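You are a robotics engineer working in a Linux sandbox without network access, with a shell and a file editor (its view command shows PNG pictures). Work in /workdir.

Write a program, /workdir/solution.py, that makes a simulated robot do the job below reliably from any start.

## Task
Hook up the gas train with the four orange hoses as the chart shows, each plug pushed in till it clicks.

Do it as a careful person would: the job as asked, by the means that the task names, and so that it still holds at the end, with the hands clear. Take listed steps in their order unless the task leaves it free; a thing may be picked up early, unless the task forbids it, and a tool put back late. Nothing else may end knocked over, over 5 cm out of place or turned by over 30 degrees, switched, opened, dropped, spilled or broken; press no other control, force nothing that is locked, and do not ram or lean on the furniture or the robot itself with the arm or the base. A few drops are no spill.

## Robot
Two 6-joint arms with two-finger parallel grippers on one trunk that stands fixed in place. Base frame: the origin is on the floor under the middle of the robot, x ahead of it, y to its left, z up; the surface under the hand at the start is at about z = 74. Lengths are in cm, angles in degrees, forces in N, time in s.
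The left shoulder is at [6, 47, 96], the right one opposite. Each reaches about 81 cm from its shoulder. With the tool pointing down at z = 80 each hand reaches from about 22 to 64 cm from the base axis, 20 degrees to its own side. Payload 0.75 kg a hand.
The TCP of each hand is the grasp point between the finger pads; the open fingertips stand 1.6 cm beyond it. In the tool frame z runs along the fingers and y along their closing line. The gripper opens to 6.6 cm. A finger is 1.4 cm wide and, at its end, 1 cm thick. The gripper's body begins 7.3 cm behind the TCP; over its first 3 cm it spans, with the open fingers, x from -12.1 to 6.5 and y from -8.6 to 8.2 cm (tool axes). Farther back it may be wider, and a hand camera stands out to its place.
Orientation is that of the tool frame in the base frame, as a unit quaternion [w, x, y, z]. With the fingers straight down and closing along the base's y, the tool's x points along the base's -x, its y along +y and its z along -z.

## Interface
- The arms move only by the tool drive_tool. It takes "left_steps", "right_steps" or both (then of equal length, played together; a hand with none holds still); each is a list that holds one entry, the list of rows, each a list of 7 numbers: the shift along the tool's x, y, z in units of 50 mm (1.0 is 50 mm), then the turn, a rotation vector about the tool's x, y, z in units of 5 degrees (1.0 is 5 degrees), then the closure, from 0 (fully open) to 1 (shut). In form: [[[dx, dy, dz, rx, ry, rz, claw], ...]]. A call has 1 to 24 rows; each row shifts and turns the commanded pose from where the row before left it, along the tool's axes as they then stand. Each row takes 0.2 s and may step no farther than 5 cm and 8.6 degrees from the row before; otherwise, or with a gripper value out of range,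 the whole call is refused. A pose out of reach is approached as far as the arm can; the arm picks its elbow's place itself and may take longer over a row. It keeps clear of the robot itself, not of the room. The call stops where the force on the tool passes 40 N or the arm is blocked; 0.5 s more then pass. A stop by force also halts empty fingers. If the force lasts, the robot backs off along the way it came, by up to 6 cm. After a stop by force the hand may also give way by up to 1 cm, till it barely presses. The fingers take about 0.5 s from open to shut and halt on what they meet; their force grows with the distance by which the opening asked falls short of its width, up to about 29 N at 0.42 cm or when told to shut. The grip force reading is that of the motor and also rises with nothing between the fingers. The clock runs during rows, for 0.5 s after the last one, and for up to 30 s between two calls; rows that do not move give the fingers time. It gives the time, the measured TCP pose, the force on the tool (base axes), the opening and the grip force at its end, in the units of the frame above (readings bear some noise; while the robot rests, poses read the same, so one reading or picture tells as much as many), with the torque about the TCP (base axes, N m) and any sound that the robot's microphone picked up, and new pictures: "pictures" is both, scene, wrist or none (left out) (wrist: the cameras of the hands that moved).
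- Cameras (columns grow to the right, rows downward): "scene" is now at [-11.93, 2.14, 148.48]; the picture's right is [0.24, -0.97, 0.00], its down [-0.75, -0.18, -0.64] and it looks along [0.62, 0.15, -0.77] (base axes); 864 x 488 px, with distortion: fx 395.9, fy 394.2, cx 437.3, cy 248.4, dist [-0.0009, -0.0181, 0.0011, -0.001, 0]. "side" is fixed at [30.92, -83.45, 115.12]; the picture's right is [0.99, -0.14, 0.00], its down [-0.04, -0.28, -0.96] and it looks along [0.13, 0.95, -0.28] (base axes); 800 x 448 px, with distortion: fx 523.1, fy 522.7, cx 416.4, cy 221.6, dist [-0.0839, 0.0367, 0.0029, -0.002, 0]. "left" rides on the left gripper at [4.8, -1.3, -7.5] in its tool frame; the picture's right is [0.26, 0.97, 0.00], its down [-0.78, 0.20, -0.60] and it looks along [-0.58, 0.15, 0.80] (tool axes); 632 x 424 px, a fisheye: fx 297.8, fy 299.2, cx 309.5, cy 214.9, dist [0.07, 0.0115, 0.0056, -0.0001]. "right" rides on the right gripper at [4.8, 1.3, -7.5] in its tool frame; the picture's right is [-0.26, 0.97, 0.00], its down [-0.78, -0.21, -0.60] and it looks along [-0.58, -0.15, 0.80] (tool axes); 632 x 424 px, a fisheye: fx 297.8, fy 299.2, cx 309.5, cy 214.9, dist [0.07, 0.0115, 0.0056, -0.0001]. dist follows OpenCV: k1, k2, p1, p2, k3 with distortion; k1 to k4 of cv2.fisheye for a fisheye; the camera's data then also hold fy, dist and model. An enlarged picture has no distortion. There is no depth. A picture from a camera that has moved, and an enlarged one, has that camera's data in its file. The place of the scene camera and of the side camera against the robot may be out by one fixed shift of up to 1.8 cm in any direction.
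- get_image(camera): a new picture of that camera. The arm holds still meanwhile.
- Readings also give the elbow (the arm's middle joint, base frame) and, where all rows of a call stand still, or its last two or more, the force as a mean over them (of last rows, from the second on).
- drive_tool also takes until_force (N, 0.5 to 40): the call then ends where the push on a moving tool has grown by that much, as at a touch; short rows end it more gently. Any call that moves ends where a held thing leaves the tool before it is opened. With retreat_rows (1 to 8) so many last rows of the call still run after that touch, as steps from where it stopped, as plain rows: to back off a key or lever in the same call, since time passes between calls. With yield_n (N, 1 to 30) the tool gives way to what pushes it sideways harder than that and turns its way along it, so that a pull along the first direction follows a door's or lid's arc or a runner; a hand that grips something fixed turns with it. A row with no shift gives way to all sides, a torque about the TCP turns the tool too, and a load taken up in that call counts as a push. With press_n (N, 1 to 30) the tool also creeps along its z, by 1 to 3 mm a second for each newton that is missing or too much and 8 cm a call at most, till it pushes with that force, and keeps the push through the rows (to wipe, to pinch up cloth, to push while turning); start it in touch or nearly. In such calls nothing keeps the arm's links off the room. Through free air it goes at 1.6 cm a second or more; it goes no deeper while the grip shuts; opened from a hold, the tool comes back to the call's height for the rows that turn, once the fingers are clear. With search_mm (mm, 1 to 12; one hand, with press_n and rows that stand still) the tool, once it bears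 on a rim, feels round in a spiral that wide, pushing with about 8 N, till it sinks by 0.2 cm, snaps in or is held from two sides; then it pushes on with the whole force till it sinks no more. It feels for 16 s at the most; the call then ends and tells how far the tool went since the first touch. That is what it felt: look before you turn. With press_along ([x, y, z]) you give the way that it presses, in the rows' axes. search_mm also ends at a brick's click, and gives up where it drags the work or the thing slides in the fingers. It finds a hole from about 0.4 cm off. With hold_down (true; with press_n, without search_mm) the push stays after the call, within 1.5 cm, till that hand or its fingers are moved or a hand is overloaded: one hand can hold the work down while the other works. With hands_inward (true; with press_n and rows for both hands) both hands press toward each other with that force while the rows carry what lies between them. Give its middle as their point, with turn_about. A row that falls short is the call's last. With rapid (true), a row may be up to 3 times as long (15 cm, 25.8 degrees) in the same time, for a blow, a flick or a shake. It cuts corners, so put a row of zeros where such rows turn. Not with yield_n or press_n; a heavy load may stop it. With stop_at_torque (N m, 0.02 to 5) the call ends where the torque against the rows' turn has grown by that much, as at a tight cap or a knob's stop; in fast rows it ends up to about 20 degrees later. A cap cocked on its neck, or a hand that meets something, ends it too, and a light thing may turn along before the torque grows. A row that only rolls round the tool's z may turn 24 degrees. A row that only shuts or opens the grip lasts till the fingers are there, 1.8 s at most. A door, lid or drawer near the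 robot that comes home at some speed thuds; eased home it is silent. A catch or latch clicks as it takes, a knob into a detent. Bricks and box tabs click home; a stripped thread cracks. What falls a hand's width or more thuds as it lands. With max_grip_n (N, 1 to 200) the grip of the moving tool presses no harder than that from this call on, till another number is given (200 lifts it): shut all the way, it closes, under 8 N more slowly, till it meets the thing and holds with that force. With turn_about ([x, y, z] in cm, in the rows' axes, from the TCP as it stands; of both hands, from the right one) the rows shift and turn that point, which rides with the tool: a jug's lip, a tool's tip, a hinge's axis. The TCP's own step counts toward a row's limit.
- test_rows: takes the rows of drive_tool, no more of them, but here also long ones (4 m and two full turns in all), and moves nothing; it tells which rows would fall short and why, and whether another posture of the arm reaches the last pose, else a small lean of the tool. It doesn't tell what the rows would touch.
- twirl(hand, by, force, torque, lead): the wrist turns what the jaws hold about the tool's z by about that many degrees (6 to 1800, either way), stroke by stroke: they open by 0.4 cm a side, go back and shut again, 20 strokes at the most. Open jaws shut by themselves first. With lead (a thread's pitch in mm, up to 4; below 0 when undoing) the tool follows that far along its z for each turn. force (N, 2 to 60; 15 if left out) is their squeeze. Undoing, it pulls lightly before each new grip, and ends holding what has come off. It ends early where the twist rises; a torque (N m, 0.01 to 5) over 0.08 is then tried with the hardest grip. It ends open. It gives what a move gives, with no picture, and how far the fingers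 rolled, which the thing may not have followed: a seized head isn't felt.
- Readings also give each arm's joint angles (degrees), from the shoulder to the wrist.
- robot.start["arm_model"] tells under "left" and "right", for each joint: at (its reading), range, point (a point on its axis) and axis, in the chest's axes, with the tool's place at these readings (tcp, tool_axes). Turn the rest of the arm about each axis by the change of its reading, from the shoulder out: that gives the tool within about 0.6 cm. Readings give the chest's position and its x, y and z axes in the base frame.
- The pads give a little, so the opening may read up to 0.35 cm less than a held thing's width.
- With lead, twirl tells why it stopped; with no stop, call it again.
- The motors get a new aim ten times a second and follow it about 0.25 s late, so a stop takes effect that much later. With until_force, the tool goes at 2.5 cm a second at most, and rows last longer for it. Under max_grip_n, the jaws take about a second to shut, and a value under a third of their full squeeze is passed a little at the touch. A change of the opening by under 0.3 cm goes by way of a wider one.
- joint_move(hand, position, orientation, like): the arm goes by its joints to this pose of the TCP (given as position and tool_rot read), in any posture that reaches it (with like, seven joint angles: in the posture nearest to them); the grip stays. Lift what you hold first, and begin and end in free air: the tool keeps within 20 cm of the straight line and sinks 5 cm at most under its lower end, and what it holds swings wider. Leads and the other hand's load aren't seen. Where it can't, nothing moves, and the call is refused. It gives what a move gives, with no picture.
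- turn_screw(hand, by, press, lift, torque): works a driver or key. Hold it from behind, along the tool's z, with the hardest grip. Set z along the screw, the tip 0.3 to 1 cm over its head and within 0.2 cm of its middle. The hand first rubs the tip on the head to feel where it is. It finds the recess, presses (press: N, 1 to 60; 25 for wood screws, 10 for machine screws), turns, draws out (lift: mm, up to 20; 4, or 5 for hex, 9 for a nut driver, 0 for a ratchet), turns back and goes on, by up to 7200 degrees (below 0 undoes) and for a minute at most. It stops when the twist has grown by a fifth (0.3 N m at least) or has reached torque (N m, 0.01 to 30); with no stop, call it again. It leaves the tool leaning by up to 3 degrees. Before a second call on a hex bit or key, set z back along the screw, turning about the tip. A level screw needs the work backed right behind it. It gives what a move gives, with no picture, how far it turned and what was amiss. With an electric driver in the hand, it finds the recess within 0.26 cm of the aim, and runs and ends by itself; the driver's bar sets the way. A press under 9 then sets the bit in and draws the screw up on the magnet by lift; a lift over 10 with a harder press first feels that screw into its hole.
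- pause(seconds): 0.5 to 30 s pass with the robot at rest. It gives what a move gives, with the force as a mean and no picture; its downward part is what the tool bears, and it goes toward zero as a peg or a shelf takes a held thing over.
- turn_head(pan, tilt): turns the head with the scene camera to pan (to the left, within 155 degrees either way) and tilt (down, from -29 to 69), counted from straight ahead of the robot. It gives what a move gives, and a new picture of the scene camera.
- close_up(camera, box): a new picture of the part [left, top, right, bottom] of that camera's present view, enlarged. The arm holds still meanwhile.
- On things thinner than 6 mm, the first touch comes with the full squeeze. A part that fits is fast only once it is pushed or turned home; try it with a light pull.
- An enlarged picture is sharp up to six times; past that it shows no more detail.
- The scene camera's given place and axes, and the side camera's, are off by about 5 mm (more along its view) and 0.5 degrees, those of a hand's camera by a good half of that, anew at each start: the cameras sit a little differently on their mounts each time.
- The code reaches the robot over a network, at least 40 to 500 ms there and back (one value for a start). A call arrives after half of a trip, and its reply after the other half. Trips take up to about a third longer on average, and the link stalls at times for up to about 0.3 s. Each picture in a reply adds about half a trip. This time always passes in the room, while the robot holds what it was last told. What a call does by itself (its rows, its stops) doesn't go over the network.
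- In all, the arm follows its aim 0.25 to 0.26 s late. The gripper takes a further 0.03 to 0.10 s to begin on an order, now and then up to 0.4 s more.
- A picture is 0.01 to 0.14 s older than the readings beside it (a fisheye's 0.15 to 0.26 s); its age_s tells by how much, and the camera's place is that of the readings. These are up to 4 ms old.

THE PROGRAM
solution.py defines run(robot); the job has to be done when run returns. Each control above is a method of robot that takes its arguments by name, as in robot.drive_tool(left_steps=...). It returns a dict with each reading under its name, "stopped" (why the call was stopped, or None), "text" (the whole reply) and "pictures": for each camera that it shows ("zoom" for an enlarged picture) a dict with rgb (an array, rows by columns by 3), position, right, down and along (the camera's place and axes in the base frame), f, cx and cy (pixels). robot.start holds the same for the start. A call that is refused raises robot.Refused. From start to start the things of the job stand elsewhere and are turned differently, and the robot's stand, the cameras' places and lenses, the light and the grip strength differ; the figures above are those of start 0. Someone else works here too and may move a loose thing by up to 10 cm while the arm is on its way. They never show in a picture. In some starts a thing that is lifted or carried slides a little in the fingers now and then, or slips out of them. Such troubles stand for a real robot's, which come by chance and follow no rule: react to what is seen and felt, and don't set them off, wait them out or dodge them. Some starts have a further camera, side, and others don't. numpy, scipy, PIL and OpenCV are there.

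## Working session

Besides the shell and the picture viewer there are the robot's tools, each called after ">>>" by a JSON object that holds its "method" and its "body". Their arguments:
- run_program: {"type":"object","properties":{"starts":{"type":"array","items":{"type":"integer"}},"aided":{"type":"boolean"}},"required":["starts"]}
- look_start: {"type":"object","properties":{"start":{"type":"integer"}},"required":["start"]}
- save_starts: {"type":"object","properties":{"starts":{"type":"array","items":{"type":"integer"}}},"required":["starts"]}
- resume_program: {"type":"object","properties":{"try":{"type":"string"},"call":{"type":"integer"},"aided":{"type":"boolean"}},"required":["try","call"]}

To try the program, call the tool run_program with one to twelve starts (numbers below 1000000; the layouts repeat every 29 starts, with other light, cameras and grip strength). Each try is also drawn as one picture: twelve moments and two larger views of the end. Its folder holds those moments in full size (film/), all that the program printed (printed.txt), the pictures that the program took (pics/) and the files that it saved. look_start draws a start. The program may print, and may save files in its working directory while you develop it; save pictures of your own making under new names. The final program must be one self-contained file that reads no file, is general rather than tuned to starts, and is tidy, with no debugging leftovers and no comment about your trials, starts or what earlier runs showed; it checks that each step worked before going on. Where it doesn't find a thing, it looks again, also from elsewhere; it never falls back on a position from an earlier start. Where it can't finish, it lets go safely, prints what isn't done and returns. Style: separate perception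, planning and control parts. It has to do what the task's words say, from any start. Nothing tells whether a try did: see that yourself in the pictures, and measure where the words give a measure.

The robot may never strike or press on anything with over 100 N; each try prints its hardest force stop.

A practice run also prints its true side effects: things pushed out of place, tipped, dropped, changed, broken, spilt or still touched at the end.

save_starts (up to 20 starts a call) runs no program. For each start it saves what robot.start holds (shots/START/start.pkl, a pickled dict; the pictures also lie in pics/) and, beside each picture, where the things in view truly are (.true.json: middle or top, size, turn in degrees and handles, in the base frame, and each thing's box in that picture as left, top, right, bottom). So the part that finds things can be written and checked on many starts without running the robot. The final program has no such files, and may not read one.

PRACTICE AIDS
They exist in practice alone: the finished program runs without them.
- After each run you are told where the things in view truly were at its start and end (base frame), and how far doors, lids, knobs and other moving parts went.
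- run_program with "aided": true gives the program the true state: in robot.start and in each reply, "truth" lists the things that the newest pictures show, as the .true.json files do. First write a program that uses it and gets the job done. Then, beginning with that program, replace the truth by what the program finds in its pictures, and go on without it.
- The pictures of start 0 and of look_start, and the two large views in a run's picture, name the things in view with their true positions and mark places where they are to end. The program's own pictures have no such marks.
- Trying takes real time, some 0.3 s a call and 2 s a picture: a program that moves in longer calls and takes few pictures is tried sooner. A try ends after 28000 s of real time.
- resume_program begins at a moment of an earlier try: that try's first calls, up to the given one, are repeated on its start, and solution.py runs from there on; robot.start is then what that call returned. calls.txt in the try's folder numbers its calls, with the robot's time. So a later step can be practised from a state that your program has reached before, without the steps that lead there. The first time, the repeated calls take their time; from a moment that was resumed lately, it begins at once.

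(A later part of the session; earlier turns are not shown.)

```bash
cd /workdir && ls && wc -l src/*.py && cat mk.sh && cat src/00_head.py
```

```text
base.py
camlib.py
dev.py
devlog.py
ed.py
mk.sh
montage.py
old
pics
runs
seg.sh
shots
show.sh
solution.py
src
src_040
src_045
start0
t_arch.py
t_bench.py
t_cal.py
t_clear.py
t_cost.py
t_dark.py
t_depth.py
t_edge.py
t_expo.py
t_first.py
t_fit.py
t_held.py
t_hloc.py
t_hloc2.py
t_hstat.py
t_joint.py
t_joint2.py
t_look.py
t_match.py
t_plan.py
t_ploc.py
t_plug.py
t_port.py
t_pstat.py
t_pw.py
t_replay.py
t_score.py
t_score2.py
t_sf.py
t_swing.py
t_take.py
t_tilt.py
t_tint.py
t_tl.py
t_tries.py
t_x.py
v
vr.py
x_laydown.py
x_loose.py
x_pinch.py
x_unplug.py
  221 src/00_head.py
   73 src/10_rack.py
  186 src/20_bench.py
  350 src/30_fit.py
  445 src/40_plan.py
  208 src/50_control.py
  456 src/60_job.py
 1939 total
#!/bin/sh
cd /workdir; cat src/*.py > solution.py
[ "$1" = final ] || cat devlog.py >> solution.py
[ -n "$2" ] && cat $2 >> solution.py
python3 -c "import ast;ast.parse(open('/workdir/solution.py').read())"
"""Hook up the gas train: four hoses, eight plugs, as the chart shows.

For each link one hand pinches a hose near its end and lifts it. The other hand takes the
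plug that then hangs down, lines it up with its port by its own camera and pushes it home.
The second plug, which now dangles before the rack, is taken and pushed home the same way.
"""
import copy
import itertools

import cv2
import numpy as np
from scipy import ndimage
from scipy.spatial.transform import Rotation

# ----------------------------------------------------------------------------
# The equipment (cm, degrees)
# ----------------------------------------------------------------------------
BENCH_Z, BENCH_TINT = 74.0, np.array([0.85, 1.0, 0.91])
STAND_FRONT, STAND_Z = 19.5, 83.3

PORT_Z = BENCH_Z + 15.6
PORT_R, PORT_H, PORT_ROUND, HOLE_R = 0.9, 2.0, 0.105, 0.392
# The ports from left to right, and the four links between them on the chart.
PORTS = (("gas in", "blue"), ("trap", "red"), ("trap", "white"), ("washer", "red"),
         ("washer", "white"), ("dryer", "red"), ("dryer", "white"), ("bubbler", "red"))
PORT_OFFSETS = np.array([0.0, 9.0, 13.0, 21.0, 25.0, 33.0, 37.0, 46.0])
LINKS = ((0, 2), (1, 3), (4, 5), (6, 7))
# Upright parts of the rack: offset along the row, distance before it, radius, top.
VESSELS = ((0.0, 0.0, 2.0, 87.6), (0.0, 3.0, 1.4, 81.5), (11.0, 0.0, 3.3, 87.6),
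           (23.0, 0.0, 3.3, 87.6), (35.0, 0.0, 3.3, 87.6), (46.0, 0.0, 2.1, 87.6))
BASE_HALF_DEPTH, BASE_OVERHANG, BASE_Z = 4.7, 4.0, 77.0

# A plug along its axis, from the middle of its hexagon toward its nose.
HEX_R, HEX_END, HEX_END_R = 0.835, 1.2, 0.77
NOSE_R, NOSE_END, NOSE_END_R = 0.335, 2.4, 0.25
FERRULE_R, FERRULE_END = 0.43, -2.0
HOSE_R, HOSE_LENGTH = 0.37, 27.0
# By so much a gripped plug sinks into the pads.
PAD_GIVE = 0.09
# The root of the hose's bending stiffness over a plug's weight.
HOSE_BEND = 8.1

UP = np.array([0.0, 0.0, 1.0])
HANDS = ("left", "right")
SIDE = {"left": 1.0, "right": -1.0}
OTHER = {"left": "right", "right": "left"}


# ----------------------------------------------------------------------------
# Geometry
# ----------------------------------------------------------------------------
def unit(v):
    v = np.asarray(v, float)
    return v / (np.linalg.norm(v, axis=-1, keepdims=True) + 1e-12)


def turn(axis, degrees):
    return Rotation.from_rotvec(unit(axis) * np.radians(degrees)).as_matrix()


def heading_vector(degrees):
    return np.array([np.cos(np.radians(degrees)), np.sin(np.radians(degrees)), 0.0])


def heading_of(v):
    return np.degrees(np.arctan2(v[1], v[0]))


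def wrap(degrees):
    return (degrees + 180.0) % 360.0 - 180.0


def angle_between(a, b):
    return np.degrees(np.arccos(np.clip(unit(a) @ unit(b), -1.0, 1.0)))


def across(v, axis):
    """The part of v at right angles to the unit vector axis."""
    return v - (v @ axis) * axis


def turn_onto(a, b):
    """The least rotation that takes direction a to direction b."""
    return turn(np.cross(a, b), angle_between(a, b))


def rotation_vector(R):
    return np.degrees(Rotation.from_matrix(R).as_rotvec())


def frame_along(axis, hint):
    """Axes with z along axis and x toward hint."""
    z = unit(axis)
    x = unit(across(np.asarray(hint, float), z))
    return np.stack([x, np.cross(z, x), z], -1)


def distances(points, others):
    """From each of the points to the nearest of the others."""
    if not len(others):
        return np.full(len(points), np.inf)
    return np.linalg.norm(np.asarray(points)[:, None] - others, axis=-1).min(1)


class Pose:
    """A frame: its origin and its axes as columns. A plug's z points along its nose."""

    def __init__(self, point, axes, score=0.0):
        self.point, self.axes, self.score = np.asarray(point, float), np.asarray(axes, float), score

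    @property
    def axis(self):
        return self.axes[:, 2]

    def along(self, distance):
        return self.point + distance * self.axis

    def world(self, local):
        return self.point + np.asarray(local, float) @ self.axes.T

    def local(self, world):
        return (np.asarray(world, float) - self.point) @ self.axes

    def __matmul__(self, inner):
        return Pose(self.world(inner.point), self.axes @ inner.axes, inner.score)

    def inverse(self):
        return Pose(-self.point @ self.axes, self.axes.T)

    def shifted(self, shift):
        return Pose(self.point + shift, self.axes, self.score)

    def backed(self, distance):
        return self.shifted(-distance * self.axis)

    def rolled(self, degrees):
        return Pose(self.point, self.axes @ turn(UP, degrees))

    def angle_to(self, other):
        return np.linalg.norm(rotation_vector(self.axes.T @ other.axes))

    def toward(self, other, share):
        spin = rotation_vector(self.axes.T @ other.axes)
        return Pose(self.point + share * (other.point - self.point),
                    self.axes @ turn(spin, share * np.linalg.norm(spin)))


class View:
    """A picture with its camera."""

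    def __init__(self, picture, gains=(1.0, 1.0, 1.0)):
        """gains: by so much red, green and blue are made brighter, short of glare."""
        curves = np.dstack([np.interp(range(256), (0, 205, 255), (0, 205 * gain, 255)) for gain in gains])
        self.rgb = cv2.LUT(np.ascontiguousarray(picture["rgb"], np.uint8), curves.round().astype(np.uint8))
        axes = np.array([picture["right"], picture["down"], picture["along"]], float).T
        self.pose = Pose(picture["position"], Rotation.from_matrix(axes).as_matrix())
        self.focal = np.array([picture["f"], picture.get("fy", picture["f"])], float)
        self.centre = np.array([picture["cx"], picture["cy"]], float)
        self.size = np.array(self.rgb.shape[1::-1], float)
        self.fisheye = picture["dist"] if picture.get("model") == "fisheye" else None

    def placed(self, pose):
        view = copy.copy(self)
        view.pose = pose
        return view

    def project(self, points):
        local = self.pose.local(points)
        if self.fisheye is None:
            return local[..., :2] / np.maximum(local[..., 2:], 1e-3) * self.focal + self.centre
        angle = np.arctan2(np.linalg.norm(local[..., :2], axis=-1, keepdims=True), local[..., 2:])
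        radius = angle * np.polyval([*self.fisheye[::-1], 1.0], angle ** 2)
        return unit(local[..., :2]) * radius * self.focal + self.centre

    def at_depth(self, pixels, depth):
        """The places that pixels of an enlarged picture show, at this depth."""
        xy = (np.asarray(pixels, float) - self.centre) / self.focal
        return self.pose.world(np.concatenate([xy, np.ones_like(xy[..., :1])], -1) * depth)

    def scale_at(self, points):
        """Pixels per cm."""
        return self.focal[0] / self.pose.local(points)[..., 2]

    def shows(self, points, margin=0.0):
        pixels = self.project(points)
        return np.all((pixels >= margin) & (pixels <= self.size - 1 - margin), axis=-1)

    def box(self, points, reach=0.0):
        """The part of the picture that holds the points and so many cm round them."""
        pixels = self.project(points)
        margin = reach * self.focal[0] / distances([self.pose.point], points)[0]
        low, high = pixels.min(0) - margin, pixels.max(0) + margin
        size = np.minimum(np.maximum(high - low, 0.6 * np.max(high - low)), self.size)
        low = np.clip((low + high - size) / 2, 0, self.size - size)
        return [int(v) for v in (*low, *(low + size))]


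def sample(image, pixels):
    """Bilinear samples of an image at (..., 2) pixels."""
    flat = np.asarray(pixels, np.float32).reshape(-1, 2)
    count = len(flat)
    grid = np.resize(flat, (-(-count // 1024), 1024, 2))
    values = cv2.remap(image, grid, None, cv2.INTER_LINEAR, borderMode=cv2.BORDER_REPLICATE)
    values = values.reshape(-1, *image.shape[2:])[:count]
    return values.reshape(np.shape(pixels)[:-1] + image.shape[2:])


def blurred(image, sigma):
    return cv2.GaussianBlur(np.asarray(image, np.float32), (0, 0), sigma)


def colour_gains(view):
    """What takes away a camera's colour cast, judged by the middle of the bench."""
    bench = np.array(list(itertools.product(range(22, 40), range(-22, 26), [BENCH_Z])))
    if view.shows(bench).sum() < 50:
        return np.ones(3)
    rgb = sample(blurred(view.rgb, 1.5), view.project(bench[view.shows(bench)])) + 1.0
    lit = rgb[rgb[:, 1] > 0.6 * np.percentile(rgb[:, 1], 90)]
    return np.clip(BENCH_TINT / np.median(lit / lit[:, 1:2], 0), 0.85, 1.2)
```

```bash
cd /workdir && cat src/60_job.py
```

```text
# ----------------------------------------------------------------------------
# The job
# ----------------------------------------------------------------------------
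def port_name(port):
    return "the {1} port of the {0}".format(*PORTS[port])


class Job:
    """The steps of the work, each checked before the next."""

    SETBACKS_ALLOWED, RECOVERIES_ALLOWED, VAIN_SEARCHES_ALLOWED, SWINGS_ALLOWED, STEPS_ALLOWED = 18, 6, 3, 7, 70
    HOVER = 0.5
    # Where the nose is tried, ahead of the hole and to its left as the hand's camera sees them.
    TRIES = ((0.22, 0.0), (0.44, 0.0), (0.0, 0.0), (0.22, 0.15), (0.22, -0.15), (0.66, 0.0), (-0.22, 0.0),
             (0.33, 0.0), (0.44, 0.15), (0.44, -0.15), (0.11, 0.0), (0.22, 0.0))
    # How far a hand goes up and back before it is parked after a setback, try by try.
    WAYS_OUT = ((0.0, 7.0), (3.0, 7.0), (6.0, 3.0), (6.0, -2.0))

    def __init__(self, robot):
        self.rig = Rig(robot)
        self.arms = self.rig.arms
        self.rack = None
        # What must be added to the places that the head's camera gives, and what each arm adds to a port's.
        self.scene_shift = np.zeros(3)
        self.port_shifts = {hand: np.zeros(3) for hand in HANDS}
        # For a hand that holds something: the path on which it can put it down, and the hoses in its way.
        self.ways_down, self.left_lying = {}, []
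        # For a port in which a plug may have stayed without a click: how it was being put in.
        self.doubtful = {}
        self.failed_pinches, self.failed_plans, self.setbacks, self.vain_searches = [], [], 0, 0
        # For each port: how its hose arched each time that its free plug was sought, or it was swung.
        self.takes, self.swings = ([[] for _ in PORTS] for _ in range(2))

    # Moving and looking round --------------------------------------------------
    def travel(self, arm, goal, speed=14.0, hoses=()):
        arm.move(*route(arm.hand, self.rack, arm.aim, goal, arm.opening, hoses), speed=speed)

    def park(self, hands=HANDS, hoses=()):
        paths = {}
        for hand in hands:
            arm = self.arms[hand]
            if not arm.is_parked:
                paths[arm] = (route(hand, self.rack, arm.aim, parked(hand), arm.opening, hoses) if self.rack
                              else joint_path(hand, arm.aim, parked(hand)))
        if paths:
            self.rig.move(paths)

    def overview(self):
        """The head's view of the bench. It also tells where the rack is and which ports are open."""
        self.park()
        scene = [(x, y, z) for x, z in ((18, BENCH_Z), (56, PORT_Z + 2)) for y in (-42, 42)]
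        for pan, tilt in ((0, 52), (15, 46), (-15, 46)):
            view = self.rig.overview(scene, pan, tilt)
            if self.rack is None and (ports := find_ports(view)) is not None:
                self.scene_shift, ports = true_to_scale(view, ports)
                self.rack = Rack(ports)
            if self.rack:
                view = view.placed(view.pose.shifted(self.scene_shift))
                for port in open_ports(view, self.rack.ports):
                    self.rack.plugged.discard(port)
                    self.doubtful.pop(port, None)
                return view
        raise Setback("the rack was not found")

    def survey_by_hand(self, arm):
        """The hoses that a hand's camera sees, also where the robot's stand hides them from the head."""
        arm.opening = FULL_OPENING
        self.travel(arm, surveying(arm.hand))
        arm.grip(FULL_OPENING)
        hoses = BenchMap(arm.picture(), *self.rack.forecourt, hidden=arm.finger_mask()).find_hoses()
        self.park()
        return hoses

    def surveys(self, view):
        """The hoses on the bench: as the head sees them, and then as each hand does."""
        yield [hose for hose in BenchMap(view, *self.rack.forecourt).find_hoses() if self.rack.is_behind(hose)]
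        for arm in self.arms.values():
            yield self.survey_by_hand(arm)

    # Taking a hose from the bench ---------------------------------------------
    @staticmethod
    def bench_map(arm, centre, reach):
        return BenchMap(arm.picture(), centre - reach, centre + reach, centre[2], arm.finger_mask())

    def look_for_hose(self, arm, pinch, hoses):
        """The motion that takes the hose from where the survey put it to where this hand finds it."""
        plug, options = pinch.hose.plugs[0], []
        self.travel(arm, pinch.lookout().backed(2.5))
        for farther, allowed in ((0.0, 0.3), (-3.5, 0.45), (3.5, 0.7)):
            arm.move(pinch.lookout(farther), speed=6.0)
            options += self.bench_map(arm, plug.point, 13.0).matches(hoses, plug, 6.5)
            if options and cheapest(options)[0] < allowed:
                return cheapest(options)[1]
        raise Setback("the hose is no longer where it lay")

    def pinch_hose(self, pinch, hoses):
        arm = self.arms[pinch.hand]
        arm.opening = pinch.opening
        motion = self.look_for_hose(arm, pinch, hoses)
        for height, reach in ((8.0, 1.3), (3.2, 1.1), (1.6, 0.8)):
            spot = motion.world(pinch.spot)
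            arm.advance(pinch.pose(spot).backed(height))
            aside = self.bench_map(arm, spot, 5.0).snap_to_hose(motion.world(pinch.piece), reach)
            if aside is None:
                raise Setback("the hose is no longer where it lay")
            motion = motion.shifted(aside)
        self.touch_bench(arm, pinch.pose(motion.world(pinch.spot)))
        # Upright fingertips must slide freely as they close; a leaning hand's upper finger must keep low.
        arm.move(arm.aim.shifted((-0.012 * abs(pinch.lean) if pinch.lean else 0.35) * UP), speed=3.0)
        arm.grip(0.0, rows=4)
        arm.move(arm.aim.backed(4.5), speed=5.0)
        if not max(0.48 - 0.05 * len(self.failed_pinches), 0.25) < arm.width < 0.92:
            raise Setback("the fingers did not close well on one hose")
        self.left_lying = [hose for hose in hoses if distances([pinch.spot], hose.line)[0] > 0]
        self.ways_down[arm.hand] = way_down(arm.hand, self.rack, self.left_lying, LIFT_TIP, 88.0)

    @staticmethod
    def touch_bench(arm, goal):
        """Step along the fingers till their tips rest lightly on the bench."""
        free = arm.support
        for _ in range(9):
            offset, lag = goal.local(arm.pose.point), arm.lag
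            step = max(0.45, -offset[2] - 0.8)
            arm.move(arm.aim.shifted(goal.axes @ [*np.clip(-offset[:2], -0.3, 0.3), step]), speed=3.0)
            progress = goal.local(arm.pose.point)[2] - offset[2]
            friction = 8.0 if offset[2] + progress < -1.2 else 2.0 if progress < 0.35 * step else 5.0
            if arm.support > free + friction:
                return arm.relax(lag)
        raise Setback("the fingertips did not find the bench")

    # Taking a hanging plug ---------------------------------------------------
    def look_for_plug(self, arm, guess, radius, seated=False):
        """The plug near the guess, nose down. A seated plug is not taken for one that hangs free,
        and since its nose is hidden, little is made of how it seems to lean."""
        finder = PlugFinder(arm.enlarged([guess.along(NOSE_END), guess.along(FERRULE_END - 1.0)], radius))
        plug = finder.find(guess, radius)
        if not plug or plug.point[2] < BENCH_Z + 2.0 or plug.axis[2] > -0.65 or arm.hides(plug.point):
            return None
        if seated:
            return Pose(plug.point, frame_along(plug.axis - 3 * UP, plug.axes[:, 0]))
        return plug if plug.point[2] < PORT_Z - 2.0 or finder.lies_before(plug, self.rack.x) else None

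    def spot_hanging_plug(self, arm, guess, heading, hoses):
        """Face a plug that should hang about there, and find it."""
        arm.opening = FULL_OPENING
        lookout, middle = watching(guess, heading), 1.2 * arm.camera.pose.point[1]
        self.travel(arm, with_room(self.rack, lookout.backed(2.0)), hoses=hoses)
        for lower, aside, radius in ((0, 0, 7.0), (0, 3.5, 9.0), (0, -3.5, 9.0), (3, 0, 10.0), (-3, 0, 10.0)):
            place = Pose(lookout.world([lower, middle + aside, -0.5 * (radius - 7.0)]), lookout.axes)
            arm.move(with_room(self.rack, place), speed=6.0)
            plug = self.look_for_plug(arm, guess, radius)
            if plug and self.rack.clearance(plug.point[None]) > 0.5 and plug.point[0] < self.rack.x - 2.0:
                arm.opening = CATCH_OPENING
                return Pose(plug.point, frame_along(plug.axis + guess.axis, plug.axes[:, 0]))
        raise Setback("the hanging plug was not found")

    def take_plug(self, arm, plug, heading, seated=False):
        """Close in on a plug before the hand and grip it; gives its pose in the tool's frame, or None."""
        arm.advance(catching(arm.hand, self.rack, plug, heading).backed(4.5))
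        for count in range(6):
            radius = 1.5 if count or seated else 3.5
            seen = self.look_for_plug(arm, plug, radius, seated) or self.look_for_plug(arm, plug, 2 * radius, seated)
            if seen is None:
                return None
            axis = seen.axis + (0.0 if seated else max(count, 0.5)) * plug.axis
            plug = Pose(seen.point, frame_along(axis, seen.axes[:, 0]))
            held = arm.pose.inverse() @ plug
            slack = np.array([0.27, 0.3 * arm.opening - 0.5, 0.2]) + 0.04 * count + 0.08 * seated
            if np.all(np.abs(GRIPPED_PLUG.local(held.point)) < slack):
                arm.grip(0.0, rows=5)
                axes = frame_along(held.axis * [1, 0, 1] + NOSE_IN_TOOL, held.axes[:, 0])
                return Pose(held.point * [1, 0, 1], axes) if 1.1 < arm.width < 1.85 else None
            # Beside a port the fingers open less, so they stop once more short of the plug.
            arm.advance(catching(arm.hand, self.rack, plug, heading).backed(2.8 if seated and not count else 0.0))
        return None

    @staticmethod
    def inspect_grip(arm, held):
        """How a plug that should lie so in the fingers is seen to lie."""
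        plug = arm.pose @ held
        view = arm.enlarged([plug.along(FERRULE_END - 0.3), plug.along(NOSE_END)], 1.5)
        seen = PlugFinder(view).locate(plug, arm.pose.axes[:, 1], arm.width)
        if not seen:
            return held
        seen = arm.pose.inverse() @ seen
        return Pose(seen.point, frame_along(seen.axis + held.axis, seen.axes[:, 0]))

    def catch_plug(self, arm, guess, heading, hoses):
        """Find and grip a plug that hangs about there; gives its pose in the tool's frame."""
        for slack in (1.0, 1.1, 1.3, 2.0):
            held = self.take_plug(arm, self.spot_hanging_plug(arm, guess, heading, hoses), heading)
            if held and sits_well(held := self.inspect_grip(arm, held), slack):
                return held
            print("The hanging plug was badly gripped." if held else "The hanging plug was missed.")
            self.let_go(arm, CATCH_OPENING)
        raise Setback("the fingers did not close well on the plug")

    def hand_over(self, plan):
        """Lift the pinched hose and pass its far plug to the other hand."""
        giver, taker = self.arms[plan.pinch.hand], self.arms[plan.hand]
        lifted, line, plug = plan_handover(self.rack, plan)
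        above = np.array([min(giver.aim.point[0], self.rack.x - 13), giver.aim.point[1], 86.0])
        clear = pinching(above, plan.pinch.heading, max(plan.pinch.tip, 15), 0.0)
        giver.move(clear, *joint_path(giver.hand, clear, lifted), speed=8.0)
        self.ways_down[taker.hand] = way_down(taker.hand, self.rack, self.left_lying, 0.0, 62.0)
        held = self.catch_plug(taker, plug, plan.heading, line)
        raised = gripping(Pose([*plug.point[:2], PORT_Z + 6.0], POINTING_DOWN), plan.heading)
        line, plug = hanging_hose((raised @ GRIPPED_PLUG).along(FERRULE_END), plan.arch, 90, HOSE_LENGTH)
        lowered = pinching(line[int(len(line) * plan.pinch.long_end / HOSE_LENGTH)], plan.arch + 180, LIFT_TIP, 0.0)
        self.rig.move({taker: [raised], giver: [lowered]}, 6.0)
        del self.ways_down[giver.hand]
        giver.grip(3.5)
        giver.move(giver.aim.backed(7.0), *joint_path(giver.hand, giver.aim.backed(7.0), parked(giver.hand)))
        return held

    # Plugging in -------------------------------------------------------------
    def sight(self, arm, port, held, mouth, radius=0.0):
        """One more picture's word on the held plug, in the tool's frame, and on the port's mouth."""
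        plug = arm.pose @ held.pose
        view = arm.enlarged([plug.along(FERRULE_END - 0.3), mouth.pose.along(-PORT_H)], 1.1 + 0.7 * radius)
        plug, ports = PlugFinder(view).locate(plug, arm.pose.axes[:, 1], arm.width), PortFinder(view, PORTS[port][1])
        found = ports.locate(mouth.pose) if mouth.count else ports.find(mouth.pose, radius)
        if plug:
            held.add(arm.pose.inverse() @ plug)
        if found:
            mouth.add(found)
        return plug and found

    def line_up(self, arm, port, heading, held, mouth, offset):
        """Bring the nose to this offset over the hole; gives its height there."""
        aside = offset[0] * heading_vector(heading) + offset[1] * heading_vector(heading + 90)
        for count in range(10):
            if not self.sight(arm, port, held, mouth):
                arm.nudge(0.25 * UP)
                continue
            plug, up = arm.pose @ held.pose, mouth.pose.axis
            miss = mouth.pose.along(self.HOVER) + across(aside, up) - plug.along(NOSE_END)
            if angle_between(plug.axis, -up) > 5.0 + 0.4 * count:
                arm.move(arm.allowing_for_lag(over_port(held.pose, mouth.pose, heading, 1.2)), speed=4.0)
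                arm.settle()
            elif np.linalg.norm(across(miss, up)) > 0.1 + 0.01 * count or abs(miss @ up) > 0.3:
                arm.nudge(miss)
            else:
                return self.HOVER - miss @ up
        raise Setback(f"the plug could not be lined up with {port_name(port)}")

    def push_home(self, arm, height):
        """Feel whether the nose enters, and if so push till the plug clicks."""
        hover, lag, level, clicks = arm.aim, arm.lag, arm.pose.point[2] - height, self.rig.clicks
        arm.sink(height + 0.4)
        arm.push(5.0)
        for count in range(12):
            arm.push(3.5)
            depth = level - arm.pose.point[2]
            if self.rig.clicks > clicks and depth > 0.6:
                arm.push(3.5)
                arm.relax(lag)
                return True
            if not min(0.34 + 0.07 * count, 0.7) < depth < 1.55 or arm.support > 26.0:
                break
        if depth > 0.7:
            arm.relax(lag)
            arm.pull_up(level - 0.2)
        arm.move(hover.shifted(0.5 * UP), speed=3.0)
        arm.settle()
        return False

    def learn_port(self, hand, port, place):
        """Keep where a hand found a port. The first one also tells how far off the rack stands."""
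        if not self.scene_shift[0]:
            shift = (place - self.rack.ports[port]) * X_AXIS
            self.scene_shift, self.rack.ports = self.scene_shift + shift, self.rack.ports + shift
        self.port_shifts[hand] = place - self.rack.ports[port]

    def plug_in(self, arm, port, heading, held):
        """Carry the held plug to the port and push it home."""
        heading = (port_heading(arm.hand, self.rack, port, heading, held) or (0, heading))[1]
        held = Average(held, 2, 3)
        mouth = Average(Pose(self.rack.ports[port] + self.port_shifts[arm.hand], np.eye(3)), 0, 6)

        def over(height, before):
            return over_port(held.pose, mouth.pose, heading, height).shifted(-before * heading_vector(heading))

        self.travel(arm, over(3.5, 4.0), speed=8.0)
        for height, before in ((2.5, 3.5), (2.0, 5.0), (3.0, 7.0)):
            arm.move(arm.allowing_for_lag(over(height, before)), speed=4.0)
            if self.sight(arm, port, held, mouth, 1.0 + before):
                break
        else:
            raise Setback(f"{port_name(port)} or the plug for it was not seen")
        arm.move(arm.allowing_for_lag(over(1.8, 0.5)), speed=4.0)
        self.sight(arm, port, held, mouth, 1.0)
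        arm.move(arm.allowing_for_lag(over(0.8, 0.0)), speed=4.0)
        arm.settle()
        self.learn_port(arm.hand, port, mouth.pose.point)
        self.doubtful[port] = arm, heading, dict(self.ways_down)
        for count, offset in enumerate(self.TRIES):
            height = self.line_up(arm, port, heading, held, mouth, offset)
            if count > 1 and not sits_well(held.pose, 1.3):
                raise Setback("the plug has slid in the fingers")
            if self.push_home(arm, height):
                self.rack.plugged.add(port)
                self.ways_down, self.doubtful = {}, {}
                return self.let_go(arm)
        raise Setback(f"the plug did not go into {port_name(port)}")

    @staticmethod
    def let_go(arm, opening=RELEASE_OPENING):
        arm.grip(opening)
        arm.move(arm.aim.backed(7.0), speed=5.0)

    def spot_seated_plug(self, arm, port, heading):
        """Face a port and find the plug in it, if there is one."""
        plug = upright_plug(self.rack.ports[port] + self.port_shifts[arm.hand], -HEX_END)
        arm.opening = RELEASE_OPENING
        self.travel(arm, gripping(plug, heading).backed(9.0))
        for back, higher in ((7.0, 0.0), (5.0, 1.0)):
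            arm.move(gripping(plug, heading).backed(back).shifted(higher * UP), speed=6.0)
            if seen := self.look_for_plug(arm, plug, 2.5, seated=True):
                return seen
        return None

    def take_seated_plug(self, arm, port, plug, heading):
        held = plug and self.take_plug(arm, plug, heading, seated=True)
        if not held:
            raise Setback(f"the plug in {port_name(port)} could not be gripped")
        return held

    def plug_in_anew(self, port):
        """If a plug has stayed in this port without a click, draw it out and put it in again."""
        arm, heading, ways_down = self.doubtful[port]
        plug = self.spot_seated_plug(arm, port, heading)
        if not plug:
            del self.doubtful[port]
            return
        held = self.take_seated_plug(arm, port, plug, heading)
        lag, level = arm.lag, arm.pose.point[2]
        arm.pull_up(level + 0.6)
        arm.move((lag @ arm.pose).shifted(2.5 * UP), speed=3.0)
        self.ways_down = ways_down
        self.plug_in(arm, port, heading, held)

    def swing_forward(self, port, hand, start, end):
        """Turn a seated plug in its port, so that its hose hangs before the rack."""
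        arm = self.arms[hand]
        held = self.take_seated_plug(arm, port, self.spot_seated_plug(arm, port, start), start)
        count = int(abs(end - start) / 12) + 1
        for _ in range(count):
            arm.give_way()
            plug = arm.pose @ held
            turned = Pose(plug.point, turn(plug.axis, (start - end) / count) @ plug.axes) @ held.inverse()
            if joint_room(arm.hand, [turned, turned.backed(7.0)]) < 5.0:
                break
            arm.move(arm.allowing_for_lag(turned), speed=5.0)
        arm.give_way()
        eased = arm.aim
        arm.push(20.0 - arm.support)
        arm.move(eased, speed=3.0)
        self.let_go(arm)

    # The links ---------------------------------------------------------------
    def begin_link(self, view):
        """Take a hose from the bench and plug one end in, or first lay it where that can be done."""
        for hoses in self.surveys(view):
            plan = plan_link(self.rack, self.open_links(), hoses, self.failed_pinches, self.failed_plans)
            pinch = plan.pinch if plan else plan_fetch(self.rack, hoses, self.failed_pinches)
            if pinch:
                break
        else:
            self.vain_searches += 1
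            raise Setback("no hose lies within reach")
        self.failed_pinches.append(pinch)
        self.pinch_hose(pinch, hoses)
        if not plan:
            raise Setback("a hose had to be moved first")
        self.failed_plans.append(plan)
        self.plug_in(self.arms[plan.hand], plan.first, plan.heading, self.hand_over(plan))
        self.failed_pinches, self.failed_plans = [], []

    def finish_link(self, view, first, second):
        """Plug in the end that dangles from the first port, or first bring it before the rack."""
        arch = find_arch(view, {arch: dangling(self.rack, first, arch)[0] for arch in range(-180, 180, 3)})
        takes, swings = self.takes[first], self.swings[first]
        awkward = abs(arch) < 113 - 4 * len(swings)
        missed = len(takes) > len(swings) and abs(abs(arch) - handiest_arch(self.rack)) > 8
        plan = plan_second_plug(self.rack, first, second, arch, (0, 15, -15)[len(takes) % 3])
        if (awkward or missed or not plan) and len(swings) < self.SWINGS_ALLOWED:
            stuck = any(abs(wrap(arch - before)) < 10 for before in swings)
            if swing := plan_swing(self.rack, first, second, arch, 20.0 * stuck):
                swings.append(arch)
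                return self.swing_forward(first, *swing)
        if not plan:
            raise Setback(f"the hose in {port_name(first)} hangs out of reach")
        takes.append(arch)
        line, plug = dangling(self.rack, first, arch)
        hand, at_plug, at_port = plan
        arm = self.arms[hand]
        held = self.catch_plug(arm, plug, at_plug, line)
        self.ways_down[hand] = [arm.aim]
        self.plug_in(arm, second, at_port, held)

    def recover(self, attempt):
        """Bring both hands back. The one that has held a hose longest goes last, and first puts it down."""
        carrier = next((hand for hand in self.ways_down if self.arms[hand].is_holding), None)
        for arm in sorted(self.arms.values(), key=lambda arm: arm.hand == carrier):
            if arm.hand == carrier and attempt < 3:
                way = self.ways_down[carrier]
                arm.move(arm.aim.shifted(2.0 * UP), speed=4.0)
                self.travel(arm, way[0], speed=8.0)
                arm.move(*way, speed=6.0)
            self.ways_down.pop(arm.hand, None)
            if not arm.is_parked:
                arm.grip(max(arm.opening, RELEASE_OPENING))
                if attempt <= len(self.WAYS_OUT):
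                    lift, back = self.WAYS_OUT[attempt - 1]
                    arm.move(arm.aim.shifted(min(lift, 3.0) * UP), arm.aim.backed(back).shifted(lift * UP))
                self.park([arm.hand])
                arm.fix_aim()

    def open_links(self):
        return [link for link in LINKS if not (self.rack and self.rack.plugged >= set(link))]

    def next_step(self):
        """Look at the bench and do what is due; tells whether anything was."""
        view = self.overview()
        begun = [ports for link in self.open_links() for ports in (link, link[::-1]) if ports[0] in self.rack.plugged]
        if self.doubtful:
            self.plug_in_anew(min(self.doubtful))
        elif begun:
            self.finish_link(view, *begun[0])
        elif self.open_links() and self.vain_searches < self.VAIN_SEARCHES_ALLOWED:
            self.begin_link(view)
        else:
            return False
        return True

    def work(self):
        in_a_row = 0
        for _ in range(self.STEPS_ALLOWED):
            try:
                if in_a_row:
                    self.recover(in_a_row)
                elif self.setbacks > self.SETBACKS_ALLOWED or not self.next_step():
                    break
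                in_a_row = 0
            except Setback as setback:
                print("Setback:", setback)
                self.setbacks, in_a_row = self.setbacks + 1, in_a_row + 1
                if in_a_row > self.RECOVERIES_ALLOWED:
                    break
        for first, second in self.open_links():
            print(f"Not done: {port_name(first)} is not joined to {port_name(second)}.")


def run(robot):
    Job(robot).work()
```

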